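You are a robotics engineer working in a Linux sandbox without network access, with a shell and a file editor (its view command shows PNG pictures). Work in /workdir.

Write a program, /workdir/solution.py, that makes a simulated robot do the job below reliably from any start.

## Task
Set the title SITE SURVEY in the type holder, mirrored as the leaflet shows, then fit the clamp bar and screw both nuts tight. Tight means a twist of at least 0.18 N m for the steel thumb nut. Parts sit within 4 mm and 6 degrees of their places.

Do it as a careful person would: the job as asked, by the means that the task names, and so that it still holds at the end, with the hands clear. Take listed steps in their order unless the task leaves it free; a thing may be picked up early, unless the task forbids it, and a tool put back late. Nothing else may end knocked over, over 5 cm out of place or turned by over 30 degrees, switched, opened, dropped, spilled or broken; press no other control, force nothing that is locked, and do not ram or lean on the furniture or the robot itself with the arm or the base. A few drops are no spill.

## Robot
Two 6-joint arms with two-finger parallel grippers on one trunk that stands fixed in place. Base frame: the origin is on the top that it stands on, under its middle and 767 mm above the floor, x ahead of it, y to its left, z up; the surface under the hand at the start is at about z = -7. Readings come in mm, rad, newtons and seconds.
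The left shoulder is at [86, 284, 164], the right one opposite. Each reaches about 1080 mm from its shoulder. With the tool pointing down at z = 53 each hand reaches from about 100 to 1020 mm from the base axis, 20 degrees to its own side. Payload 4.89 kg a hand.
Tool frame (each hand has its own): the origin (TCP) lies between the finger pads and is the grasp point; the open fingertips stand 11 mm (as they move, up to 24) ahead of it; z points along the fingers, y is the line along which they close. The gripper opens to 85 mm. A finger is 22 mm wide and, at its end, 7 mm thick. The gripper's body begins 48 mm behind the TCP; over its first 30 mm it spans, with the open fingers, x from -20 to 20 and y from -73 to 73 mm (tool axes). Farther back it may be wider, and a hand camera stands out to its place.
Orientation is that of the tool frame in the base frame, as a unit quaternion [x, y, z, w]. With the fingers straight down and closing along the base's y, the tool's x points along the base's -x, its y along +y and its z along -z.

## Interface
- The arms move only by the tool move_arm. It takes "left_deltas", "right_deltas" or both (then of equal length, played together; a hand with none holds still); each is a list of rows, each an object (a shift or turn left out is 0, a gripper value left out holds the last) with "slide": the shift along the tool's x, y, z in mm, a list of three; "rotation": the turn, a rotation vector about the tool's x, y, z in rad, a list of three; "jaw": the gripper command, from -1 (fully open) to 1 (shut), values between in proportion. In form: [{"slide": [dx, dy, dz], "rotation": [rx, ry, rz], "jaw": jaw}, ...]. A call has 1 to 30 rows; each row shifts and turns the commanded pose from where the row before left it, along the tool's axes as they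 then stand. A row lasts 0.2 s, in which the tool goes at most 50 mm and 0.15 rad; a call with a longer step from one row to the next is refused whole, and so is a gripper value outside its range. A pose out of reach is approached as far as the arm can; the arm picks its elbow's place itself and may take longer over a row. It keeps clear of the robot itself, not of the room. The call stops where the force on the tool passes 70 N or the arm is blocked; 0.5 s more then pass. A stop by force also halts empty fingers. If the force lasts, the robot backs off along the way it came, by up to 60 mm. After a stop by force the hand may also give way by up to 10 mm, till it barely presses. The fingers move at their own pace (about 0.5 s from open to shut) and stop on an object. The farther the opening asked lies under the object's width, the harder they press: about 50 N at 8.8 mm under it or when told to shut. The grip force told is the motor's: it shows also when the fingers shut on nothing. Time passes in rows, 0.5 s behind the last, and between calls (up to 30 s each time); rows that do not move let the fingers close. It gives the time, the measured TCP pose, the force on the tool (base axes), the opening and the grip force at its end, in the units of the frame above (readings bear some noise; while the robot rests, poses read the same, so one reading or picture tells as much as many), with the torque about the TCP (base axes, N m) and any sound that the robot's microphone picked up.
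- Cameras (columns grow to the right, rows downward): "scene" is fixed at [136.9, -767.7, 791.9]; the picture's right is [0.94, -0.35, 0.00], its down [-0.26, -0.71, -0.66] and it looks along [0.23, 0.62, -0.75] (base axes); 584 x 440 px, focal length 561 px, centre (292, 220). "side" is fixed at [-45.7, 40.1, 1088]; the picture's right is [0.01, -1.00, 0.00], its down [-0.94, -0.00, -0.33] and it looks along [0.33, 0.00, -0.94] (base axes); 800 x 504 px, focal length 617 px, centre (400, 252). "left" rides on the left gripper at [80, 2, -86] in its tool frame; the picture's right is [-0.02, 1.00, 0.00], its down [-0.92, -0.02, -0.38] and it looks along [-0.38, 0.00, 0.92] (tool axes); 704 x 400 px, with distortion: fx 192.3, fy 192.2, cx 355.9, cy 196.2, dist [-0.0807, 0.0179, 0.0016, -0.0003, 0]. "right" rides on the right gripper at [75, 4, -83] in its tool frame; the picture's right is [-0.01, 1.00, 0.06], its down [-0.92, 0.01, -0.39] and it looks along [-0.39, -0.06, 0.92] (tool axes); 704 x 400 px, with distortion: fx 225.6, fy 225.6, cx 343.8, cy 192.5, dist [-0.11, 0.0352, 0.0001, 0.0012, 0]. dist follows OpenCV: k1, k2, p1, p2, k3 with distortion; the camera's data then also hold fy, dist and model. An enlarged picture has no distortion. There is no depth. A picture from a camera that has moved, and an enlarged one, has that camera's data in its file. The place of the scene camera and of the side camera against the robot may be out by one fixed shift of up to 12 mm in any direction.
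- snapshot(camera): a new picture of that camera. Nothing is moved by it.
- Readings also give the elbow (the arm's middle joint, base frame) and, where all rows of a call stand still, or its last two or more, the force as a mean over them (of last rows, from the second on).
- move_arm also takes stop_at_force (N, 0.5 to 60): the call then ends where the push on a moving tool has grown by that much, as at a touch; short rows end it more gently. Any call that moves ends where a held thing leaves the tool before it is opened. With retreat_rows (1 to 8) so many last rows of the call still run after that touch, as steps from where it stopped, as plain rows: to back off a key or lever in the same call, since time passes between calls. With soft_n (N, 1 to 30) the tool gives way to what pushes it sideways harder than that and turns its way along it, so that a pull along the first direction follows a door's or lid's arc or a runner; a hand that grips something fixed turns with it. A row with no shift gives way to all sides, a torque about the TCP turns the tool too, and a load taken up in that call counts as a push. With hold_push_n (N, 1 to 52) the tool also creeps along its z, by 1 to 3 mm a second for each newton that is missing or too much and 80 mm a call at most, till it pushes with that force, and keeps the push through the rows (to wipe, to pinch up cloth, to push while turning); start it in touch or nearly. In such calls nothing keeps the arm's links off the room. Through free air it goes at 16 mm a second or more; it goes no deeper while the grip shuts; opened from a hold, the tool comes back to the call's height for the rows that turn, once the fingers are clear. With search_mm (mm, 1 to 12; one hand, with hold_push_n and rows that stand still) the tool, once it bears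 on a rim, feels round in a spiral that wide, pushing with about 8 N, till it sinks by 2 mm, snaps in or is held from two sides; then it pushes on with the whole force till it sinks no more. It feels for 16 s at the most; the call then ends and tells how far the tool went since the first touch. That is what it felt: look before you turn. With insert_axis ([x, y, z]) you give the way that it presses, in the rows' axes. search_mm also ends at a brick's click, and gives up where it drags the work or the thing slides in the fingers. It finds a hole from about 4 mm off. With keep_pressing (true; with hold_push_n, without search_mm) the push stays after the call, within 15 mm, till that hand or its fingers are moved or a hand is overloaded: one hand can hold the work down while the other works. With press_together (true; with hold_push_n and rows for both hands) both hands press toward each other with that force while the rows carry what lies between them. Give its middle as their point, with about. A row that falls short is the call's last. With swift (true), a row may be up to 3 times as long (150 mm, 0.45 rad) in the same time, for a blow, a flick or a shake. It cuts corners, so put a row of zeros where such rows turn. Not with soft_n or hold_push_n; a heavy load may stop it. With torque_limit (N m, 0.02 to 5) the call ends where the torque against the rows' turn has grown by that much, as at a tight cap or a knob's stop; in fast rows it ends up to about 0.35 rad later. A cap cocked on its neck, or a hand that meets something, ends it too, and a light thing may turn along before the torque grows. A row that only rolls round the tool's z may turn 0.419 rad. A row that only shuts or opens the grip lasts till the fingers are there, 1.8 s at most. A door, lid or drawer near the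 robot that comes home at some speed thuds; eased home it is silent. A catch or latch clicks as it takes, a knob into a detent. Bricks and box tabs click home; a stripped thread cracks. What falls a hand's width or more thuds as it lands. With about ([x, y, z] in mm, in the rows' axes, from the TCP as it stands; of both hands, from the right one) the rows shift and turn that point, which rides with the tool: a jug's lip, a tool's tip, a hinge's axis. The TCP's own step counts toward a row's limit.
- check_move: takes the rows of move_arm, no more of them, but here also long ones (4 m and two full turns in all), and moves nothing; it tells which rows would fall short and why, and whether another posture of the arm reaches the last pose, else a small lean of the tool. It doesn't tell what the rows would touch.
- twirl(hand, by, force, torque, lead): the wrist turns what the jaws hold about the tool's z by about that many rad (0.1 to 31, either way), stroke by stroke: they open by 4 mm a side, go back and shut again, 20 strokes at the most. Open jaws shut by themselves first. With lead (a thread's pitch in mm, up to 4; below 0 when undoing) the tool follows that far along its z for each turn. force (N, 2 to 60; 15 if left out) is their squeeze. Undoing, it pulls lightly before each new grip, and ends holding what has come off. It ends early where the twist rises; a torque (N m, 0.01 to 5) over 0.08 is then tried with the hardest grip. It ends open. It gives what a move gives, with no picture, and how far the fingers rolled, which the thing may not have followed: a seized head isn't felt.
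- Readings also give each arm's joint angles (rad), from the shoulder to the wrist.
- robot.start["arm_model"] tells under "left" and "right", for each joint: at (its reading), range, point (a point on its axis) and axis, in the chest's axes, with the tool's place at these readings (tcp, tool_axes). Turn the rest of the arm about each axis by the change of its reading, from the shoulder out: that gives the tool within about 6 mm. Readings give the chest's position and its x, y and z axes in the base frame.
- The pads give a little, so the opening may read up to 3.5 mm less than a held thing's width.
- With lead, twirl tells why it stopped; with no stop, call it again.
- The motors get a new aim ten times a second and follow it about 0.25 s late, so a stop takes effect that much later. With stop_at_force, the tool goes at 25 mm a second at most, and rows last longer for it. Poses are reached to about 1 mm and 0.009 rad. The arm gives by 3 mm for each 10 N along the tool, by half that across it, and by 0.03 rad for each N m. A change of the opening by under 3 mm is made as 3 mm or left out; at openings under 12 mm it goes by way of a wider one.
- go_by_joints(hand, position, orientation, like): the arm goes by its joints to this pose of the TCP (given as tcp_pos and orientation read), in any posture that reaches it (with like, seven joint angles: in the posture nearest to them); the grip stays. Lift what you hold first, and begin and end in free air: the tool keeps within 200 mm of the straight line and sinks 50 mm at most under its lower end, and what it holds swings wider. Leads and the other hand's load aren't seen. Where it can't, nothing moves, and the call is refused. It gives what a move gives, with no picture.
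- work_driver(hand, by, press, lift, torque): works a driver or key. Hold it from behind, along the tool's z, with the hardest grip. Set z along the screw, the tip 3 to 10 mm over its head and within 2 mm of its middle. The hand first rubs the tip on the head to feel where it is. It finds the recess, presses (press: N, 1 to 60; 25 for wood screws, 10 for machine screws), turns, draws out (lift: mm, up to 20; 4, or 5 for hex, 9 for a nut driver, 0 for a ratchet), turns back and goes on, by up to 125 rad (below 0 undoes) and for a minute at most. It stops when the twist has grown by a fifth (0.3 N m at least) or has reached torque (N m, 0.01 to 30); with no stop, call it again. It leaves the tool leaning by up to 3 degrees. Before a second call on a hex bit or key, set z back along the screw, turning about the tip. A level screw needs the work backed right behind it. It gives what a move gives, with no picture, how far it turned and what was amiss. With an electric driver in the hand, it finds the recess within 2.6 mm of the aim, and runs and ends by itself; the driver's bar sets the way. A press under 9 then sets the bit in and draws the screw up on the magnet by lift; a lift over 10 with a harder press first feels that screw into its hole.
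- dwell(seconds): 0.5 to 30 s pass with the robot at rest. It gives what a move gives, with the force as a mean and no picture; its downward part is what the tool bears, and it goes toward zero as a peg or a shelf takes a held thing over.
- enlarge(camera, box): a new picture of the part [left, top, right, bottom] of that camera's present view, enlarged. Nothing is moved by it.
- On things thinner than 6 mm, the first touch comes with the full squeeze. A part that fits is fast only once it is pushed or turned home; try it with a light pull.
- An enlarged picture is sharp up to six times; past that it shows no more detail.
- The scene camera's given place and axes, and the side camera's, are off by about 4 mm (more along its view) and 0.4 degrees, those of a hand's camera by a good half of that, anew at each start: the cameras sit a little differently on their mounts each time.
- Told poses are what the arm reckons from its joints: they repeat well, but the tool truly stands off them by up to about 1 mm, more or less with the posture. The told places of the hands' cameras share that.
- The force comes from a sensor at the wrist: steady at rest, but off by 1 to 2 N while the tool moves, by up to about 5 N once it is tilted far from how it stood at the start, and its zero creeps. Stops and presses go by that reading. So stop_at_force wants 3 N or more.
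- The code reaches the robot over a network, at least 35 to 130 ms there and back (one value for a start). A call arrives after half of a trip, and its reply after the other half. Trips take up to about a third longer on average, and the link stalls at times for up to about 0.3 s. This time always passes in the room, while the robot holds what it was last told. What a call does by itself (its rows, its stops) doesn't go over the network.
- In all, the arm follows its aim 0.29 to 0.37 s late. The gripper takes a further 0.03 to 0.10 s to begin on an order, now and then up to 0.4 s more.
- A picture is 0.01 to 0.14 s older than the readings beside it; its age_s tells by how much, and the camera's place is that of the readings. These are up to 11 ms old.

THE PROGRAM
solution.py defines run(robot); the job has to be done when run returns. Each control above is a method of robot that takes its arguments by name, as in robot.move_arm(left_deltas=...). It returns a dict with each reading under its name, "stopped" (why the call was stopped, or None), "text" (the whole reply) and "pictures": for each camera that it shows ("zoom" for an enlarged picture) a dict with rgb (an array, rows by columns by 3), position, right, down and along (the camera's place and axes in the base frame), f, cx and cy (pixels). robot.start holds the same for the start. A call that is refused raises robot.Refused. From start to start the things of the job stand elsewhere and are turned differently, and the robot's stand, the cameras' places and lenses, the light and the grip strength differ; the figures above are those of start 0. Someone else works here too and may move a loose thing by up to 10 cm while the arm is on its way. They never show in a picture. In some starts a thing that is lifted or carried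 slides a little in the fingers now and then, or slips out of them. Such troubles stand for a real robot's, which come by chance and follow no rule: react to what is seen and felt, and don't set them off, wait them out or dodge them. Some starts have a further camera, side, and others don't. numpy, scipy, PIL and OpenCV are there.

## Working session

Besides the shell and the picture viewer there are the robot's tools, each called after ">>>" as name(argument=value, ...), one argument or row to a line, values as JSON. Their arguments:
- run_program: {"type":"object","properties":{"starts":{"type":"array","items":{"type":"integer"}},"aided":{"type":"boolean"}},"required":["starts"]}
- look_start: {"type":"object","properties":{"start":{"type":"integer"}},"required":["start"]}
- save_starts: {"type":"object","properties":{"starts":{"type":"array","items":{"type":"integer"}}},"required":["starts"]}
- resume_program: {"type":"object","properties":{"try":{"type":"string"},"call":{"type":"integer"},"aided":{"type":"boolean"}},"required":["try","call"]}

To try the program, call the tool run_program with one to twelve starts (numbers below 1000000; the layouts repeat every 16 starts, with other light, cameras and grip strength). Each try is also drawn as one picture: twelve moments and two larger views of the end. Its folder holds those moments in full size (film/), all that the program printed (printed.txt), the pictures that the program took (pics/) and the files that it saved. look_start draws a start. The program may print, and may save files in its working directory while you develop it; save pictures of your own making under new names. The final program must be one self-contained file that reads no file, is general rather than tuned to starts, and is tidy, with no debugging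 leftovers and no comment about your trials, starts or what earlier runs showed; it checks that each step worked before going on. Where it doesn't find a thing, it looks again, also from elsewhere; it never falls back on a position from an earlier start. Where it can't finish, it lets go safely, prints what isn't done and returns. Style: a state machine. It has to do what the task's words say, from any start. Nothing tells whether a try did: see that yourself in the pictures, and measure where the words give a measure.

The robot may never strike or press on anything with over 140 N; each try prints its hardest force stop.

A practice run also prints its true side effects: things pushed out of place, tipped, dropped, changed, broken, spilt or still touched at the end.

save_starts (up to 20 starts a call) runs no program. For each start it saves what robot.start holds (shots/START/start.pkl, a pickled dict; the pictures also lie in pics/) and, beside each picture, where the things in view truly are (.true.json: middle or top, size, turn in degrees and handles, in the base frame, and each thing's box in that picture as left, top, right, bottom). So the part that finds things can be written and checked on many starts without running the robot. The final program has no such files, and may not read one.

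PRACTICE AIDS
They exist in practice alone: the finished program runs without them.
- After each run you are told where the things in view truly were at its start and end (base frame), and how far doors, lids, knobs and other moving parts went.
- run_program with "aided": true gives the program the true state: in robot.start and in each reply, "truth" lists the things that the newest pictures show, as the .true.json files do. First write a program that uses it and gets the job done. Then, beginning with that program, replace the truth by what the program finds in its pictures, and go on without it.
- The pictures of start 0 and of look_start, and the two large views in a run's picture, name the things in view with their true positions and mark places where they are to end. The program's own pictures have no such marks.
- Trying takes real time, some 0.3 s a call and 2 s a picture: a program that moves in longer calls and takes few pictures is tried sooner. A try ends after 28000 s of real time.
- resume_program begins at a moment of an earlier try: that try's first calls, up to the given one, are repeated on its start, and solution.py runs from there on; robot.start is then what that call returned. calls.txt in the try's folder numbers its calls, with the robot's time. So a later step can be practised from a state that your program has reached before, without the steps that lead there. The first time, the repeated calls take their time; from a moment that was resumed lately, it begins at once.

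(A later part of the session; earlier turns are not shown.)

```bash
cd /workdir/dev && cat s0_head.py s1_parts.py
```

```text
"""Sets the title SITE SURVEY in the type holder, fits the clamp bar and tightens both nuts.

The hands' cameras map the desk, and each part is located by fitting a model of its edges to
close views. The state machine, Job, then fills the seats on the holder one after the other:

    PREPARE -> SURVEY -> CHOOSE -> PICK -> SET_PIECE ------------------------> VERIFY -> CHOOSE
                                        -> FIT_BAR --------------------------> VERIFY
                                        -> PLACE_NUT -> START_NUT -> TIGHTEN -> VERIFY
                                        -> PUT_DOWN -> RECHECK -> CHOOSE   (to take a part anew)
    a setback in any of these -> RECOVER -> RECHECK -> CHOOSE
    all seats filled -> REVIEW -> LEAVE
    too many setbacks -> GIVE_UP -> LEAVE

Lengths are in mm and angles in degrees, but for what goes to the robot.
"""

import copy
import itertools
from collections import Counter
from contextlib import suppress
from dataclasses import dataclass, replace
from enum import Enum, auto
from functools import cached_property, lru_cache

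import cv2
import numpy as np
from scipy.spatial import cKDTree
from scipy.spatial.distance import cdist
from scipy.spatial.transform import Rotation

# ---------------------------------------------------------------- geometry

X, Y, Z = np.eye(3)
DOWN = np.diag([-1.0, 1.0, -1.0])


def unit(v):
    return v / np.maximum(np.linalg.norm(v, axis=-1, keepdims=True), 1e-9)


def turn(axis, degrees):
    return cv2.Rodrigues(unit(axis) * np.radians(degrees))[0]


def rotvec(rot):
    return Rotation.from_matrix(rot).as_rotvec()


def from_rotvec(v):
    return Rotation.from_rotvec(v).as_matrix()


def degrees_between(a, b):
    """The angle between two directions, or between two rotations."""
    if a.ndim == 2:
        return np.degrees(np.linalg.norm(rotvec(a.T @ b)))
    return np.degrees(np.arccos(np.clip(unit(a) @ unit(b), -1, 1)))


def heading(v):
    return np.degrees(np.arctan2(v[1], v[0]))


def across(v, axis):
    """The part of v that is square to the axis."""
    return v - np.multiply.outer(v @ axis, axis)


def swing(a, b):
    """The shortest rotation that takes direction a to direction b."""
    return turn(np.cross(a, b), degrees_between(a, b))


def grid(step, *spans):
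    """All the points that lie whole steps from zero and within the spans."""
    axes = [np.arange(-int(span / step), int(span / step) + 1) * step for span in spans]
    return np.stack(np.meshgrid(*axes, indexing="ij"), -1).reshape(-1, len(spans))


class Pose:
    """A rigid motion: rot holds the axes as columns, pos is the origin."""

    def __init__(self, rot=np.eye(3), pos=(0, 0, 0)):
        self.rot = np.array(rot, float)
        self.pos = np.array(pos, float)

    def __matmul__(self, other):
        return Pose(self.rot @ other.rot, self(other.pos))

    def __call__(self, points):
        return np.asarray(points, float) @ self.rot.T + self.pos

    def inverse(self):
        return Pose(self.rot.T, -self.pos @ self.rot)

    def shifted(self, by):
        return Pose(self.rot, self.pos + by)

    def backed(self, by):
        return self.shifted(-by * self.rot[:, 2])


class Prism:
    """A convex outline, counter-clockwise, drawn out along z; each side may be bevelled at the top."""

    def __init__(self, outline, bottom, top, bevels=0.0):
        outline = np.array(outline, float)
        along = np.roll(outline, -1, 0) - outline
        self.bevels = np.broadcast_to(bevels, len(outline))
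        self.sides = unit(np.c_[along[:, 1], -along[:, 0], np.zeros(len(along))])
        walls, cut = (self.sides[:, :2] * outline).sum(1), self.bevels > 0
        self.normals = np.vstack([self.sides, Z, -Z, unit(self.sides + Z)[cut]])
        self.offsets = np.r_[walls, top, -bottom, (walls + top - self.bevels)[cut] / np.sqrt(2)]
        self.corners = np.vstack([at_height(outline, bottom), at_height(outline, top)])

    def shifted(self, by):
        low, top = np.split(self.corners + by, 2)
        return Prism(low[:, :2], low[0, 2], top[0, 2], self.bevels)

    def hides(self, points, eye, margin):
        """Which of the points the prism, grown by margin, hides from the eye."""
        room = self.offsets + margin - points @ self.normals.T
        rate = (eye - points) @ self.normals.T
        reach = room / np.where(np.abs(rate) < 1e-9, 1e-9, rate)
        enter = np.where(rate < -1e-9, reach, 0).max(1)
        leave = np.where(rate >= -1e-9, reach, 1).min(1)
        return np.maximum(enter, 0) < leave

    def distance(self, points):
        return (points @ self.normals.T - self.offsets).max(1)

    def edges(self):
        """Each edge as its ends, the normals of its two faces and whether it is on a round wall."""
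        sides, bevels = self.sides, self.bevels
        low, top = np.split(self.corners, 2)
        inner = [top[i] - np.linalg.pinv(sides[[i - 1, i]]) @ bevels[[i - 1, i]] for i in range(len(top))]
        for i in range(len(top)):
            side, drop = sides[i - 1], bevels[i - 1] * Z
            yield low[i - 1], low[i], side, -Z, False
            yield low[i], top[i] - np.maximum(drop, bevels[i] * Z), side, sides[i], side @ sides[i] > 0.85
            yield inner[i - 1], inner[i], side + np.sign(drop), Z, False
            if drop.any():
                yield top[i - 1] - drop, top[i] - drop, side, side + Z, False


def at_height(outline, z):
    return np.c_[outline, np.full(len(outline), z)]


def block(x0, x1, y0, y1, z0, z1, bevels=0.0):
    """A box; its sides count from the one that faces -y."""
    (x0, x1), (y0, y1) = sorted((x0, x1)), sorted((y0, y1))
    return Prism([(x0, y0), (x1, y0), (x1, y1), (x0, y1)], z0, z1, bevels)


def circle(x, y, radius, count=32):
    angles = np.arange(count) * 2 * np.pi / count
    return np.c_[x + radius * np.cos(angles), y + radius * np.sin(angles)]


class Shape:
    """A body made of prisms, with points spread along the edges that a camera can see.

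    marks are further level outlines on it, each as (outline, height, +1 if it faces up or -1).
    Without lengthwise, the edges that run along x are left out.
    """

    def __init__(self, prisms, spacing, marks=(), lengthwise=True):
        self.prisms, self.marks = prisms, marks
        self.corners = np.vstack([prism.corners for prism in prisms])
        self.middle = (self.corners.min(0) + self.corners.max(0)) / 2
        edges = [edge for prism in prisms for edge in prism.edges()]
        for outline, height, facing in marks:
            ring = at_height(outline, height)
            edges += [(ring[i - 1], ring[i], facing * Z, facing * Z, False) for i in range(len(ring))]
        rows = []
        for a, b, first, second, rounded in edges:
            count = max(1, int(np.linalg.norm(b - a) / spacing + 0.37))
            for t in (np.arange(count) + 0.5) / count:
                rows.append(np.concatenate([a + t * (b - a), unit(b - a), first, second, [rounded]]))
        rows = np.array([row for row in rows if lengthwise or abs(row[3]) < 0.9])
        self.points, self.tangents, self.first, self.second = np.split(rows[:, :12], 4, 1)
        self.rounded = rows[:, 12] > 0

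    def seen_from(self, eye):
        """The indices of the edge points that show from the eye."""
        first = ((eye - self.points) * self.first).sum(1) > 0
        second = ((eye - self.points) * self.second).sum(1) > 0
        seen = np.flatnonzero(np.where(self.rounded, first ^ second, first | second))
        for prism in self.prisms:
            seen = seen[~prism.hides(self.points[seen], eye, -0.05)]
        return seen


@dataclass(eq=False)
class Body:
    """A shape at a place and at a size, with how well it fits the views in which it was found."""

    name: str
    shape: Shape
    pose: Pose
    scale: float = 1.0
    score: float = 0.0
    views: tuple = ()

    def world(self, points):
        return self.pose(np.asarray(points, float) * self.scale)

    def local(self, points):
        return self.pose.inverse()(points) / self.scale

    def at(self, pose):
        return replace(self, pose=pose)

    def turned(self, rot):
        """The body turned about its middle, by a rotation in its own axes."""
        middle = self.shape.middle * self.scale
        return self.at(self.pose @ Pose(rot, middle - rot @ middle))

    def hides(self, points, eye, margin):
        points, eye = self.local(points), self.local(eye)
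        return np.any([prism.hides(points, eye, margin) for prism in self.shape.prisms], 0)

    def distance(self, points):
        points = self.local(np.atleast_2d(points))
        return self.scale * np.min([prism.distance(points) for prism in self.shape.prisms], 0)

    @property
    def middle(self):
        return self.world(self.shape.middle)

    @property
    def up(self):
        """The vertical in the body's own axes."""
        return self.pose.rot[2]

    @property
    def corners(self):
        return self.world(self.shape.corners)

    @property
    def points(self):
        return self.world(self.shape.points)


# ---------------------------------------------------------------- the gripper

PAD_HALF_WIDTH, PAD_LENGTH, PAD_THICKNESS = 11.0, 37.3, 6.6


def tip_ahead(gap):
    """How far the fingertips stand ahead of the TCP; the fingers swing on parallel links."""
    return np.sqrt(57.17 ** 2 - (gap / 2 - 5.44) ** 2) - 32.85


@lru_cache(None)
def gripper_shape(gap):
    tip, half = tip_ahead(gap), gap / 2
    prisms = [block(-20, 20, -73, 73, -78, -46), block(-38, 38, -62, 62, -110, -72),
              block(-54, -28, -16, 16, -120, -84), block(-42, 42, -42, 42, -240, -102)]
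    for s in (-1, 1):
        pad = s * half, s * (half + PAD_THICKNESS), tip - PAD_LENGTH
        prisms += [block(-PAD_HALF_WIDTH, PAD_HALF_WIDTH, *pad, tip - 2.5), block(-8.5, 8.5, *pad, tip),
                   block(-8, 8, s * half, s * (half + 13.5), tip - PAD_LENGTH, tip - 5),
                   block(-14, 14, s * (half + 1), s * (half + 36), -48, tip - 35),
                   block(-19, 19, s * (half + 1), s * min(half + 50, 73), -48, tip - 52)]
    return Shape(prisms, 20.0)


CAMERA_HOUSING = Shape([block(-13, 13, -13, 13, -27, -2), block(-13, 13, 13, 58, -27, -12)], 20.0)


def pads_body(tool, gap):
    """The two finger pads in detail, as a mark for the hand's camera."""
    tip, half, radius, rubber = tip_ahead(gap), gap / 2, 4.9, 1.55
    arc = circle(PAD_HALF_WIDTH - radius, tip - radius, radius, 20)[:6]
    back = [(-PAD_HALF_WIDTH, tip - PAD_LENGTH), (PAD_HALF_WIDTH, tip - PAD_LENGTH)]
    outline = np.vstack([back, arc, arc[::-1] * (-1, 1)])
    layers = [sorted((s * (half + a), s * (half + b)))
              for s in (-1, 1) for a, b in ((0, rubber), (rubber, PAD_THICKNESS))]
    return Body("pads", Shape([Prism(outline, *layer) for layer in layers], 1.5), tool @ Pose(turn(X, 90)))


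# ---------------------------------------------------------------- the parts, at their nominal size

FLOOR, LEDGE, FENCE_TOP, STUD_TOP = 11.0, 14.2, 21.3, 28.5
FENCE_Y, STOP_X = 18.5, 81.2
STUDS = np.array([[112.0, -15.0, STUD_TOP], [-112.0, -15.0, STUD_TOP]])
HOLDER = Shape([block(-127.3, 127.3, -31.5, 31.6, 0, FLOOR),
                block(-126.9, 126.9, -31.5, -3.05, FLOOR, LEDGE, (0, 0, 1, 0)),
                block(-90, 90, FENCE_Y, 31.6, FLOOR, FENCE_TOP, (1, 0, 0, 0)),
                *(block(s * 81.3, s * 89.8, -2.7, FENCE_Y, FLOOR, 20.5) for s in (-1, 1)),
                *(Prism(circle(x, y, 3.03, 16), LEDGE, top, 1.0) for x, y, top in STUDS)], 2.5)
HOLDER_ENDS = Shape(HOLDER.prisms, 2.5, lengthwise=False)
HOLDER_STUDS = Shape(HOLDER.prisms[-2:], 0.8)

BAR_HALF_WIDTH, BAR_THICKNESS, KNOB_RADIUS, KNOB_TOP = 11.45, 8.0, 6.5, 19.3
BAR_OUTLINE = np.vstack([circle(x * 121, y * (BAR_HALF_WIDTH - 3), 3, 12)[np.arange(3 * i, 3 * i + 4) % 12]
                         for i, (x, y) in enumerate(((1, 1), (-1, 1), (-1, -1), (1, -1)))])
BAR = Shape([Prism(BAR_OUTLINE, 0, BAR_THICKNESS), Prism(circle(0, 0, KNOB_RADIUS, 24), BAR_THICKNESS, KNOB_TOP, 0.8)],
            3.0, [(circle(x, 0, 3.3, 24), BAR_THICKNESS, 1) for x in STUDS[:, 0]])

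NUT_RADIUS, NUT_HEIGHT, NUT_BOSS = 11.75, 11.0, 1.9
NUT = Shape([Prism(circle(0, 0, NUT_RADIUS), NUT_BOSS, NUT_HEIGHT), Prism(circle(0, 0, 7, 8), 0, NUT_BOSS)],
            2.0, [(circle(0, 0, 3.18, 32), NUT_HEIGHT, 1)])

TITLE = "SITE SURVEY"
WIDTHS = {"E": 14, "I": 10, "L": 12, "N": 21, "O": 21, "R": 16, "S": 13, "T": 15, "U": 17, "V": 18, "Y": 19, " ": 11}
DEPTH, SHOULDER, FACE, SPACE_HEIGHT = 21.0, 21.85, 23.3, 20.0

# The letters' outlines as they read; each corner is two digits across and two digits up.
GLYPHS = {
    "E": "0199 9299 9376 9173 8673 8289 4791 4089 4155 6654 6856 7065 7865 7735 7235 7036 6746 4045 4108 8509 "
         "9126 9927 9700 0000 0005 1207 1413 1491 0193",
    "I": "9899 9793 7391 7210 7907 9806 9900 9600 0000 0005 2608 2691 0093 0099",
    "L": "0199 5599 5493 3990 3910 4108 8309 8712 9129 9930 9912 9500 0000 0005 1307 1409 1490 1192 0095",
    "N": "9999 6899 6893 7891 7838 3499 0099 0093 1391 1308 0006 0000 3300 3306 2208 2278 7900 8700 8791 9993",
    "O": "8489 9082 9572 9951 9838 9526 9119 8511 7605 6601 4000 2305 1511 0819 0136 0057 0165 0575 1588 3196 "
         "4999 6897 7595 / 5691 4791 3788 2878 2565 2444 2724 3314 4308 5508 6311 7018 7431 7558 7274 7080 "
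         "6586",
    "R": "0099 5899 6995 7690 8279 8364 7852 6643 8908 9905 9900 7000 4342 3441 3408 4406 4600 0000 0005 1208 "
         "1191 0093 / 5389 3390 3450 5151 5653 6058 6267 6177 5886",
    "S": "8996 8873 7974 7586 5491 3891 2987 2583 2477 2871 3567 7656 9148 9740 9932 9721 9414 8105 5900 3000 "
         "0104 0030 0931 1416 1714 3807 5107 6610 7316 7523 7429 6735 2247 0856 0361 0072 0180 0788 1995 3699 "
         "6299",
    "T": "9999 9971 9272 9090 6391 6290 6208 7706 7800 7700 2200 2206 3507 3809 3890 3491 1090 0771 0071 0099",
    "U": "0099 4699 4594 3491 3431 3622 3917 4513 5410 6412 7115 7621 7929 7990 6793 6699 9999 9994 8890 8828 "
         "8416 7506 6703 5700 3900 2705 1713 1128 1189 1091 0193",
    "V": "9999 9993 9091 5400 4700 4404 0990 0194 0099 4099 4094 3292 3290 5731 8190 7394 7299",
    "Y": "9999 9993 8991 6239 6208 7605 7700 2500 2505 4008 3938 1191 0193 0099 4999 4893 3791 5851 7891 7792 "
         "6893 6799",
}


def glyph(letter, width, height):
    """The letter's outlines at this size, about its middle; a width below zero mirrors it."""
    return [(np.array([divmod(int(corner), 100) for corner in ring.split()]) / 99 - 0.5) * (width, height)
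            for ring in GLYPHS[letter].split("/")]


def face_glyph(letter):
    return glyph(letter, 2.25 - WIDTHS[letter], 15.55)


def piece_size(letter):
    return np.array([WIDTHS[letter], DEPTH, SPACE_HEIGHT if letter == " " else SHOULDER])


@lru_cache(None)
def piece_shape(letter):
    """A type piece: x across the letter, y toward its head, z from the foot up to the face."""
    width, depth, height = piece_size(letter) - (0.12, 0, 0)
    marks = [(ring, FACE, 1) for ring in face_glyph(letter)] if letter in GLYPHS else []
    return Shape([block(-width / 2, width / 2, -depth / 2, depth / 2, 0, height, 0.3)], 1.2, marks)


def shape_of(name):
    return {"bar": BAR, "nut": NUT}.get(name) or piece_shape(name)


def words_for(name):
    return {"bar": "clamp bar", "nut": "thumb nut", " ": "space"}.get(name, f"letter {name}")


# What goes where on the holder, in the order of the work. Mirrored, the title runs from +x to -x.
SEATS = [(letter, np.array([STOP_X - end + WIDTHS[letter] / 2, FENCE_Y - DEPTH / 2, FLOOR]))
         for letter, end in zip(TITLE, np.cumsum([WIDTHS[letter] for letter in TITLE]))]
SEATS += [("bar", np.r_[STUDS.mean(0)[:2], LEDGE])]
SEATS += [("nut", np.r_[stud[:2], LEDGE + BAR_THICKNESS]) for stud in STUDS]


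@lru_cache(None)
def holder_with_row(count):
    """The holder with the first pieces of the title in it."""
    prisms, marks = list(HOLDER.prisms), []
    for letter, place in SEATS[:count]:
        prisms += [prism.shifted(place) for prism in piece_shape(letter).prisms]
        marks += [(ring + place[:2], z + place[2], facing) for ring, z, facing in piece_shape(letter).marks]
    return Shape(prisms, 2.5, marks)
```

```bash
cd /workdir/dev && cat s2_vision.py s3_arm.py
```

```text
# ---------------------------------------------------------------- pictures and edge fitting


def camera_pose(picture):
    axes = np.c_[picture["right"], picture["down"], picture["along"]]
    return Pose(from_rotvec(rotvec(axes)), picture["position"])


def recent_property(method):
    """A property that is kept for the last few objects only, to spare memory."""
    return property(lru_cache(10)(method))


class View:
    """An enlarged picture of a hand's camera, with the hand that stands in it."""

    def __init__(self, picture, tool, mount, gap):
        self.rgb, self.f = picture["rgb"], picture["f"]
        self.centre = np.array([picture["cx"], picture["cy"]]) - 0.5
        self.tool, self.pose = tool, tool @ mount
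        self.eye = self.pose.pos
        self.screens = [Body("hand", gripper_shape(round(gap) + 2 * (gap < 30)), tool)]

    def reduced(self, point, pixels_per_mm):
        """The same view with no more than this resolution at the point."""
        factor = min(1.0, pixels_per_mm / self.pixels_per_mm(point))
        view = copy.copy(self)
        view.rgb = cv2.resize(self.rgb, None, fx=factor, fy=factor, interpolation=cv2.INTER_AREA)
        view.f, view.centre = self.f * factor, (self.centre + 0.5) * factor - 0.5
        return view

    @recent_property
    def smooth(self):
        return cv2.GaussianBlur(np.sqrt(self.rgb.astype(np.float32) + 10), (0, 0), 0.9)

    @recent_property
    def grain(self):
        """The step in colour that an edge has to exceed."""
        steps = np.linalg.norm(self.smooth[::3, 2:] - self.smooth[::3, :-2], axis=2)
        return max(0.12, 2.5 * float(np.median(steps)))

    @recent_property
    def structure(self):
        """The products xx, xy and yy of the colour gradient at each pixel."""
        dx, dy = (cv2.Sobel(self.smooth, cv2.CV_32F, *order, scale=0.25) for order in ((1, 0), (0, 1)))
        return cv2.GaussianBlur(np.dstack([(dx * dx).sum(2), (dx * dy).sum(2), (dy * dy).sum(2)]), (0, 0), 1)

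    def project(self, points):
        local = (points - self.eye) @ self.pose.rot
        return self.centre + self.f * local[..., :2] / np.maximum(local[..., 2:], 1)

    def rays(self, pixels):
        return unit(at_height((np.atleast_2d(pixels) - self.centre) / self.f, 1.0) @ self.pose.rot.T)

    def on_level(self, pixels, z):
        rays = self.rays(pixels)
        return self.eye + rays * (z - self.eye[2]) / np.minimum(rays[:, 2:], -0.05)

    def pixels_per_mm(self, point):
        return self.f / max((point - self.eye) @ self.pose.rot[:, 2], 30)

    def shows(self, points, others=()):
        pixels = self.project(points)
        shown = np.all((pixels > 3) & (pixels < np.array(self.rgb.shape[1::-1]) - 4), 1)
        for body in (*self.screens, *others):
            shown[shown] = ~body.hides(points[shown], self.eye, 0.7)
        return shown

    def edge_support(self, pixels, directions):
        """From 0 to 1, how clearly an edge that runs this way in space shows at each pixel."""
        local = directions @ self.pose.rot
        u, v = (self.f * local[..., i] - (pixels[..., i] - self.centre[i]) * local[..., 2] for i in (0, 1))
        xx, xy, yy = cv2.split(sample(self.structure, pixels))
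        along = (u * u * xx + 2 * u * v * xy + v * v * yy) / (u * u + v * v + 1e-6)
        return np.maximum(xx + yy - 6 * along, 0) / (xx + yy + (1.5 * self.grain) ** 2)


def sample(image, pixels):
    """The image's values at a two-dimensional array of pixels."""
    pixels = pixels.astype(np.float32)
    return cv2.remap(image, pixels[..., 0], pixels[..., 1], cv2.INTER_LINEAR, borderMode=cv2.BORDER_REPLICATE)


def showing(view, body, others):
    """The body's edge points that show in the view, and their directions."""
    seen = body.shape.seen_from(body.local(view.eye))
    points = body.world(body.shape.points[seen])
    shown = view.shows(points, others)
    return points[shown], body.shape.tangents[seen[shown]] @ body.pose.rot.T


def seek(guesses, views, step, spans, others=()):
    """Shifts each guess over a grid in its own axes; returns the one that the edges support best."""
    views = [view.reduced(guesses[0].pose.pos, 2.5 / step) for view in views]
    results = []
    for body in guesses:
        shifts = grid(step, *spans) @ body.pose.rot.T
        total, count = np.zeros(len(shifts)), 0
        for view in views:
            points, directions = showing(view, body, others)
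            if len(points):
                pick = np.linspace(0, len(points) - 1, min(len(points), 150)).astype(int)
                pixels = view.project(points[pick] + shifts[:, None])
                total += view.edge_support(pixels, directions[pick]).mean(1) * len(points)
                count += len(points)
        results.append(body.at(body.pose.shifted(shifts[total.argmax()])))
        results[-1].score = total.max() / max(count, 20)
    return best_of(results)


def search(body, views, step, spans, angles, others=()):
    """Seeks the body within the spans (mm) along its own axes and the angles (degrees) about them."""
    squares = np.square(body.shape.corners - body.shape.middle)
    steps = 1.3 * step / np.sqrt((squares.sum(1, keepdims=True) - squares).max(0))
    turns = from_rotvec(grid(1, *(np.radians(angles) / steps + 0.5)) * steps)
    return seek([body.turned(rot) for rot in turns], views, step, spans, others)


def ranked(bodies):
    return sorted(bodies, key=lambda body: -body.score)


def best_of(bodies):
    return ranked(bodies)[0]


def match_edges(view, body, reach, others):
    """Seeks the body's edges within reach (mm) of where they should show.

    Returns the edge points that were found, the normals of the planes through the eye and the
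    found edges, and how many points should show.
    """
    points, directions = showing(view, body, others)
    if not len(points):
        return points, points, 0
    pixels = view.project(points)
    along = unit(view.project(points + 0.1 * directions) - pixels)
    sideways = np.c_[-along[:, 1], along[:, 0]]
    span = reach * view.pixels_per_mm(points.mean(0)) + 1
    offsets = np.arange(-int(span) - 2, int(span) + 3)
    lines = pixels[:, None] + offsets[None, :, None] * sideways[:, None]
    profile = np.mean([sample(view.smooth, lines + k * along[:, None]) for k in (-2, 0, 2)], 0)
    step = np.linalg.norm(profile[:, 2:] - profile[:, :-2], axis=2)
    left, peak, right, offsets = step[:, :-2], step[:, 1:-1], step[:, 2:], offsets[2:-2]
    merit = ((peak >= left) & (peak > right) & (peak > view.grain)) * np.sqrt(peak)
    merit = merit * np.exp(-(offsets / span) ** 2)
    found = np.flatnonzero(merit.max(1) > 0)
    best = found, merit.argmax(1)[found]
    bend = np.minimum(left[best] - 2 * peak[best] + right[best], -1e-6)
    shift = offsets[best[1]] + 0.5 * (left[best] - right[best]) / bend
    edge = pixels[found] + shift[:, None] * sideways[found]
    return points[found], unit(np.cross(view.rays(edge), view.rays(edge + along[found]))), len(points)


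def fit(body, views, reaches, slack, others=()):
    """Moves the body onto the edges in the views, in rounds of shrinking reach.

    slack is how far it may be out: along and about its own axes (mm, degrees) and in size.
    The score of the result is the share of its edge points that lie on an edge.
    """
    stiffness = 1 / np.square(np.r_[slack[:3], np.radians(slack[3:6]), slack[6]] + 1e-7)
    moved = np.zeros(7)
    body = body.at(body.pose)
    for reach in reaches:
        rows, misses, expected = [], [], 0
        for view in views:
            points, normals, count = match_edges(view, body, reach, others)
            local, normal = body.local(points), normals @ body.pose.rot
            rows.append(np.c_[normal, body.scale * np.cross(local, normal), (local * normal).sum(1)])
            misses.append((normals * (points - view.eye)).sum(1))
            expected += count
        rows, misses, change = np.vstack(rows), np.concatenate(misses), np.zeros(7)
        for _ in range(4):
            weighted = rows.T * 4 / (1 + ((misses + rows @ change) / (0.4 * reach)) ** 2)
            change = -np.linalg.solve(weighted @ rows + np.diag(stiffness), weighted @ misses + stiffness * moved)
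        moved += change
        body.pose = body.pose @ Pose(from_rotvec(change[3:6]), change[:3])
        body.scale += change[6]
        body.score = np.count_nonzero(np.abs(misses + rows @ change) < reach) / max(expected, 20)
    return body


FINE = (0.8, 0.6, 0.4, 0.35)


def locate(body, views, spans, angles, others=(), growth=0.0):
    """Finds the body within the spans and angles, from coarse to fine."""
    spans, angles = np.array(spans, float), np.array(angles, float)
    slack = (*np.minimum(spans, 3), *np.minimum(angles, 5), growth)
    coarse = search(body, views, np.clip(spans.max() / 5, 1.0, 2.0), spans, angles, others)
    starts = [coarse, fit(coarse, views, (2.0, 1.5, 1.0), slack, others)]
    starts = [seek([start], views, 0.6, np.minimum(spans, 1.9), others) for start in starts]
    return best_of([fit(start, views, FINE, slack, others) for start in starts])


def refit(body, views, slack, others=()):
    """The body within the slack (mm along and degrees about its axes) of where it was expected."""
    return fit(seek([body], views, 0.5, slack[:3], others), views, FINE, (*slack, 0), others)


def track(body, views, slack, spans, angles, others=()):
    """The body about where it was expected, unless it fits clearly better farther off."""
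    near = refit(body, views, slack, others)
    if near.score > 0.9:
        return near
    far = locate(body, views, spans, angles, others)
    return far if far.score > near.score + 0.06 else near


def rated(body, views, others=()):
    """The body with the views, scored in each of them singly: the hand stands a little off in each."""
    counts = [len(showing(view, body, others)[0]) + 1 for view in views]
    scores = [fit(body, [view], FINE, (0.7, 0.7, 0.7, 0.3, 0.3, 0.3, 0), others).score for view in views]
    return replace(body, score=np.average(scores, weights=counts), views=tuple(views))


def levelled(body):
    """The body set square, if it all but stands on one of its faces."""
    face = np.round(body.up)
    return body.turned(swing(face, body.up)) if degrees_between(face, body.up) < 3 else body


def true_mount(views, gap):
    """Where the camera truly sits on the tool, judged by the finger pads in its views."""
    for view in views:
        view.screens = []
    told = pads_body(views[0].tool, gap)
    starts = [seek([told], views, 0.7, (4.5, 5.5, 4.5)), told]
    seen = best_of([fit(start, views, (1.0, 0.7, 0.5, 0.3, 0.3), (5, 5, 5, 0.3, 0.3, 0.3, 0)) for start in starts])
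    return views[0].tool.inverse() @ told.pose @ seen.pose.inverse() @ views[0].pose, seen.score



# ---------------------------------------------------------------- the arms

OPEN = 85.0
ROW_MM, ROW_DEGREES, ROWS_PER_CALL = 45.0, 8.2, 30
UPPER_ARM, FOREARM, WRIST_LENGTH, TOOL_LENGTH = 425.0, 392.0, 100.0, 242.0
JOINT_RADIUS, LINK_RADIUS = 62.0, 84.0
LEAST_SPAN, MOST_SPAN, MOST_ROLL = 163.0, 790.0, 166.0


class Setback(Exception):
    """A step did not work out; the state machine decides how to go on."""


class Contact(Setback):
    """A move ended early against something."""


def upright(yaw, lean=0.0):
    """The tool pointing down, turned by yaw about the vertical and leant about its own y."""
    return turn(Z, yaw) @ DOWN @ turn(Y, lean)


def rows_along(path):
    deltas = [a.inverse() @ b for a, b in zip(path, path[1:])]
    return [{"slide": delta.pos.tolist(), "rotation": rotvec(delta.rot).tolist()} for delta in deltas]


class Arm:
    """One arm with its gripper and its camera.

    readings is shared by both arms. aim is the pose that the motors are told to hold, and
    neighbour holds points along the other arm as it is parked.
    """

    def __init__(self, robot, name, readings):
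        self.robot, self.name, self.readings = robot, name, readings
        self.side = 1 if name == "left" else -1
        model = robot.start["arm_model"][name]
        self.base = np.add(model["point"][0], robot.start["chest position"])
        self.sideways = abs(np.subtract(model["tcp"], model["point"][0]) @ model["axis"][1])
        self.park = Pose(DOWN, (330, 450 * self.side, 300))
        self.aim, self.neighbour = self.pose, None
        self.lens = robot.start["pictures"][name]
        self.told_mount = self.pose.inverse() @ camera_pose(self.lens)
        self.mount, self.mount_score = self.told_mount, 0.0

    def read(self, what):
        return np.array(self.readings[f"{self.name}_{what}"], float)

    @property
    def pose(self):
        return Pose(Rotation.from_quat(self.read("orientation")).as_matrix(), self.read("tcp_pos"))

    @property
    def gap(self):
        return float(self.read("finger_gap"))

    @property
    def force(self):
        return self.read("force")

    def joints(self, pos, axis):
        """The three wrist joints from the hand inward, and the shoulder, for a tool at pos along axis."""
        last = pos - TOOL_LENGTH * axis
        reach = (last - self.base)[:2]
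        offset = np.degrees(np.arcsin(min(1.0, self.sideways / np.linalg.norm(reach))))
        left = turn(Z, heading(reach) + self.side * offset) @ Y
        middle, aside = last - WRIST_LENGTH * unit(np.cross(axis, left)), self.side * self.sideways * left
        return np.array([last, middle, middle + aside, self.base - aside])

    def links(self, pose):
        """Points along the middle of the whole arm."""
        last, middle, first, shoulder = self.joints(pose.pos, pose.rot[:, 2])
        span, out = np.linalg.norm(first - self.base), unit(first - self.base)
        along = (UPPER_ARM ** 2 - FOREARM ** 2 + span ** 2) / (2 * span)
        upper = along * out + np.sqrt(UPPER_ARM ** 2 - along ** 2) * unit(across(Z, out))
        chain = [self.base, shoulder, shoulder + upper, self.base + upper, first, middle, last, pose.pos]
        return np.vstack([np.linspace(a, b, 10) for a, b in zip(chain, chain[1:])])

    def posed(self, pos, axis, roll):
        """The pose of the tool along the axis, with the last joint at this angle."""
        last, middle = self.joints(pos, axis)[:2]
        x = unit(middle - last)
        return Pose(np.c_[x, np.cross(axis, x), axis] @ turn(Z, -roll), pos)

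    def roll(self, pose):
        return -heading(pose.rot[:, 0] @ self.posed(pose.pos, pose.rot[:, 2], 0).rot)

    def reaches(self, pose, spare=0.0):
        """Whether the arm gets to the pose without folding up, stretching out or winding up its wrist."""
        span = np.linalg.norm(self.joints(pose.pos, pose.rot[:, 2])[2] - self.base)
        return LEAST_SPAN + spare < span < MOST_SPAN - spare and abs(self.roll(pose)) < MOST_ROLL - spare

    def bodies(self, pose, gap, load=None):
        """The hand, its camera and its load (tool frame), with the tool at the pose."""
        bodies = [Body("hand", gripper_shape(round(gap)), pose), Body("camera", CAMERA_HOUSING, pose @ self.mount)]
        return bodies + ([load.at(pose @ load.pose)] if load else [])

    def path(self, goals, step=ROW_MM):
        """Poses a row apart, along straight lines from the present aim through the goals."""
        path = [self.aim]
        for goal in goals:
            ends = [np.r_[pose.pos, pose.rot[:, 2], self.roll(pose)] for pose in (path[-1], goal)]
            if len(path) > 1 and np.allclose(*ends):
                continue
            count = int(abs(ends[1][6] - ends[0][6]) / 90)
            excess = 1.001
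            while excess > 1:
                count = int(count * excess) + 1
                leg = [self.posed(v[:3], unit(v[3:6]), v[6]) for v in np.linspace(*ends, count + 1)]
                excess = max(max(np.linalg.norm(b.pos - a.pos) / step, degrees_between(a.rot, b.rot) / ROW_DEGREES)
                             for a, b in zip(leg, leg[1:]))
                if count > 200:
                    raise Setback("the way leads through a dead point of the wrist")
            path += leg[1:]
        return path

    def call(self, control, **arguments):
        try:
            reply = getattr(self.robot, control)(**arguments)
        except self.robot.Refused as refusal:
            raise Setback(f"{control} was refused: {refusal}") from None
        self.readings.update(reply)
        if reply.get("stopped") or control == "twirl" or "hold_push_n" in arguments:
            self.aim = self.pose
        return reply

    def play(self, rows, **options):
        for first in range(0, len(rows), ROWS_PER_CALL):
            reply = self.call("move_arm", **{f"{self.name}_deltas": rows[first:first + ROWS_PER_CALL]}, **options)
            if reply["stopped"]:
                raise Contact(f"the {self.name} arm stopped: {reply['stopped']}")

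    def can_follow(self, path):
        picks = np.unique(np.linspace(0, len(path) - 1, ROWS_PER_CALL).round().astype(int))
        reply = self.call("check_move", **{f"{self.name}_deltas": rows_along([path[i] for i in picks])})
        return f"{self.name} hand would fall short" not in reply

    def follow(self, path, opening=None, **options):
        rows = rows_along(path)
        if opening is not None:
            rows[0]["jaw"] = 1 - 2 * opening / OPEN
        self.play(rows, **options)
        miss = path[-1].inverse() @ self.pose
        share = np.clip(max(np.linalg.norm(miss.pos), degrees_between(miss.rot, np.eye(3))) / 2.5, 0.3, 1)
        self.aim = path[-1] @ Pose(from_rotvec(share * rotvec(miss.rot)), share * miss.pos)
        if np.linalg.norm(miss.pos) > 10 or degrees_between(miss.rot, np.eye(3)) > 4:
            raise Setback(f"the {self.name} arm fell short of its goal")

    def move(self, *goals, step=ROW_MM, **options):
        self.follow(self.path(goals, step), **options)

    def settle(self, goal, run_up, points, tolerance, tries):
        """Comes in from run_up again until the points (tool frame) land within tolerance across the tool."""
        for _ in range(tries):
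            miss = goal.inverse()(self.pose(points)) - points
            if np.abs(miss[:, :2]).max() < tolerance and np.abs(miss[:, 2]).mean() < 1.0:
                return
            self.move(run_up, goal, stop_at_force=10)
            tolerance *= 1.05

    def touch(self, goal, force):
        """Creeps toward the goal till something pushes back with this force; returns whether it did."""
        try:
            self.move(goal, step=1.2, stop_at_force=force)
        except Contact:
            return True
        return False

    def grip(self, opening):
        self.play([{"jaw": 1 - 2 * float(np.clip(opening, 0, OPEN)) / OPEN}, {}])

    def picture(self, points, margin):
        """An enlarged picture that shows the points, with so many mm around them."""
        lens, local = self.lens, (self.pose @ self.mount).inverse()(np.atleast_2d(points))
        tangents = np.vstack([(local[:, :2] + m) / np.maximum(local[:, 2:], 30) for m in (-margin, margin)])
        low, high = np.clip([tangents.min(0), tangents.max(0)], -1.5, 1.5)
        rim = (low + high + np.array([[-1, 0], [0, -1], [1, 0], [0, 1]]) * (high - low)) / 2
        matrix = np.array([[lens["f"], 0, lens["cx"]], [0, lens.get("fy", lens["f"]), lens["cy"]], Z])
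        distortion = np.array(lens.get("dist", np.zeros(5)), float)
        pixels = cv2.projectPoints(at_height(rim, 1.0), np.zeros(3), np.zeros(3), matrix, distortion)[0][:, 0]
        whole = np.array(lens["rgb"].shape[1::-1])
        size = whole * np.clip((np.ptp(pixels, axis=0) / whole).max(), 1 / 6, 1)
        corner = np.clip((pixels.min(0) + pixels.max(0) - size) / 2, 0, whole - size)
        box = [int(round(v)) for v in (*corner, *(corner + size))]
        picture = self.call("enlarge", camera=self.name, box=box)["pictures"]["zoom"]
        return View(picture, camera_pose(picture) @ self.told_mount.inverse(), self.mount, self.gap)

    def calibrate(self):
        """Corrects the camera's place on the tool by the open fingers, unless that is done."""
        if self.mount_score < 0.88:
            views = [self.picture(self.pose([[11, 46 * s, -20], [0, 46 * s, 20]]), 8) for s in (-1, 1)]
            mount, score = true_mount(views, self.gap)
            if score > max(self.mount_score, 0.5):
                self.mount, self.mount_score = mount, score
```

```bash
cd /workdir; cat dev/x_log.py; ls dev; ls runs | tail -20
```

```text
# ---- dev logging
import pickle,time,os,sys
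np.set_printoptions(precision=2,suppress=True,linewidth=200)
def pe(p): return np.r_[p.pos,np.degrees(rotvec(p.rot))].round(2)
_F=open('trace.txt','w');_J=[];_N=[0];os.makedirs('v',exist_ok=True)
def tr(*a):
    t=_J[0].arm.readings['time'] if _J else 0
    print('%6.1f'%t,*[('%.2f'%x if isinstance(x,float) else x) for x in a],file=_F,flush=True)
def ids(views): return [v.n for v in views]
def desc(b): return None if b is None else f"{b.name!r} at {b.middle.round(1)} yaw {heading(b.pose.rot[:,0]):.1f} up {b.up.round(2)} sc {b.scale:.3f} score {b.score:.2f}"
def wrapf(owner,name,after):
    f=owner[name] if isinstance(owner,dict) else getattr(owner,name)
    def g(*a,**k):
        r=f(*a,**k);after(r,*a,**k);return r
    if isinstance(owner,dict): owner[name]=g
    else: setattr(owner,name,g)
def _pic(v,arm,*a):
    v.n=_N[0];_N[0]+=1
    pickle.dump(dict(pic=dict(rgb=cv2.imencode('.png',v.rgb)[1],f=v.f,cx=v.centre[0]+.5,cy=v.centre[1]+.5),tool=(v.tool.rot,v.tool.pos),mount=(arm.mount.rot,arm.mount.pos),gap=arm.gap,arm=arm.name,truth=arm.readings.get('truth')),open(f'v/{v.n}.pkl','wb'))
wrapf(Arm,'picture',_pic)
_C=[0]
def _call(r,arm,control,**k):
    _C[0]+=1
    extra=[l for l in r['text'].split('\n') if not l.startswith(('left_','right_','chest','time','left j','right j','every row','truth'))]
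    if extra and control!='enlarge': tr('  call',_C[0],control,' | '.join(extra)[:230])
wrapf(Arm,'call',_call)
def _follow(r,arm,path,opening=None,**k): tr('    mv',arm.name[0],len(path)-1,arm.pose.pos.round(1),*(['top',round(max(p.pos[2] for p in path))] if _J[0].load and len(path)>8 else []),'err',pe(path[-1].inverse()@arm.pose),'F',arm.force,*(['off',_J[0].off_seat(_J[0].carried)] if _J[0].load and _J[0].bench.holder else []))
wrapf(Arm,'follow',_follow)
wrapf(Arm,'touch',lambda r,arm,goal,force:tr('  touch',r,arm.pose.pos-goal.pos,arm.force))
wrapf(Arm,'grip',lambda r,arm,o:tr('    grip',float(o),arm.gap))
_K=[0]
def pack(b): return (b.name,len(b.shape.prisms),b.pose.rot,b.pose.pos,b.scale,b.score)
def keep(kind,r,body,views,args,others):
    _K[0]+=1;pickle.dump((kind,pack(r),body and pack(body),ids(views),args,[pack(o) for o in others]),open(f'v/fit{_K[0]}.pkl','wb'));return f'#{_K[0]}'
G=globals()
wrapf(G,'true_mount',lambda r,*a:tr('  cal',float(r[1])))
wrapf(G,'identify',lambda r,V,m,s,o:tr('  identify',keep('identify',r,None,V,(m,s),o),ids(V),desc(r),float(likeness(r,V))))
wrapf(G,'locate',lambda r,b,V,sp,an,others=(),growth=0:tr('   locate',keep('locate',r,b,V,(sp,an),others),ids(V),desc(r),pe(b.pose.inverse()@r.pose)))
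wrapf(G,'track',lambda r,b,V,sl,sp,an,others=():tr('  track',keep('track',r,b,V,(sl,sp,an),others),ids(V),repr(r.name),float(r.score),pe(b.pose.inverse()@r.pose),*([float(likeness(r,V))] if r.name in WIDTHS else [])))
wrapf(G,'refit',lambda r,b,V,sl,others=():tr('   refit',keep('refit',r,b,V,(sl,),others),ids(V),repr(r.name),float(r.score),pe(b.pose.inverse()@r.pose)) if sys._getframe(2).f_code.co_name!='track' else 0)
wrapf(Job,'see_load',lambda r,j,V:tr('  load firm',bool(r),j.load.middle.round(1),'tilt',float(degrees_between(j.load.pose.rot,j.grasp.hold.rot.T))))
wrapf(Job,'after_setback',lambda r,j,s:tr('  at',j.arm.name,j.arm.pose.pos.round(),'lean',round(degrees_between(j.arm.pose.rot[:,2],-Z)),'roll',round(j.arm.roll(j.arm.pose)),'gap',j.arm.gap,'F',j.arm.force,*(['off',j.off_seat(j.carried)] if j.load and j.bench.holder else [])))
wrapf(Bench,'likeliest',lambda r,*a:tr('  leads',r and r[0].name,[(*b.middle.round().astype(int).tolist(),round(float(b.scale),2),round(float(b.score),2)) for b in r[:4]]))
wrapf(Bench,'plan_grasp',lambda g,b,p,**k:tr('  grasp',desc(p),g.arm.name,'rest',g.rest,'lean',round(degrees_between(g.tool.rot[:,2],-Z)),'roll',round(g.arm.roll(g.tool)),'play',round(g.opening-g.width),'room',float(b.obstacles([t for t in b.things() if t is not p]).room(g.arm,g.tool,g.opening)),'rough',float(roughness(g))))
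def _state(name):
    f=getattr(Job,name)
    def g(self):
        tr(name.upper(),self.bench.seated,'call',_C[0],'cpu',round(time.process_time()));return f(self)
    setattr(Job,name,g)
for _s in State:
    if _s is not State.END: _state(_s.name.lower())
wrapf(Job,'__init__',lambda r,j,robot:_J.append(j))
import builtins
def print(*a,**k):
    builtins.print(*a,**k)
    if 'file' not in k: tr('!!',*a)
base0.py
boxes.pkl
build.sh
cache_sv0.pkl
cache_sv13.pkl
cache_sv15.pkl
cache_sv2.pkl
cache_sv21.pkl
cache_sv26.pkl
cache_sv29.pkl
cache_sv3.pkl
cache_sv6.pkl
cache_sv8.pkl
collect.py
e1.py
e10.py
e2.py
e3.py
e4.py
e5.py
e6.py
e7.py
e8.py
e9.py
ed.py
endv.py
fit0.py
fix0_left.pkl
fix0_right.pkl
fv.py
glyph.txt
glyphs.pkl
glyphs2.pkl
ld.py
lib.py
lint.py
map_016_start3.pkl
map_017_start12.pkl
map_017_start13.pkl
map_017_start15.pkl
map_017_start2.pkl
map_017_start26.pkl
map_017_start6.pkl
map_017_start8.pkl
map_017_start9.pkl
map_018_start12.pkl
map_018_start13.pkl
map_018_start26.pkl
map_018_start9.pkl
map_019_start0.pkl
map_019_start1.pkl
map_019_start11.pkl
map_019_start12.pkl
map_019_start25.pkl
map_019_start4.pkl
map_019_start5.pkl
map_019_start7.pkl
meas_holder.py
mont.py
moved.py
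s0_head.py
s1_parts.py
s2_vision.py
s2b_pieces.py
s2c_survey.py
s3_arm.py
s4_plan.py
s5_bench.py
s6_job.py
solution_022.py
sv.py
t1.py
t10.py
t11.py
t12.py
t13.py
t14.py
t15.py
t16.py
t17.py
t18.py
t19.py
t2.py
t20.py
t21.py
t22.py
t23.py
t24.py
t25.py
t26.py
t27.py
t28.py
t29.py
t3.py
t30.py
t31.py
t32.py
t4.py
t40.py
t41.py
t42.py
t43.py
t5.py
t6.py
t7.py
t8.py
t9.py
tg.sh
tomo.py
x1.py
x2.py
x3.py
x4.py
x5.py
x_common.py
x_log.py
xv.py
025_start1015
025_start1016
025_start1019
025_start1020
025_start1021
025_start1023
026_start1026
026_start1028
026_start1029
026_start1030
026_start1031
026_start1032
026_start1033
026_start1034
026_start1036
026_start1037
026_start1038
026_start1039
027_start1026
028_start1026
```

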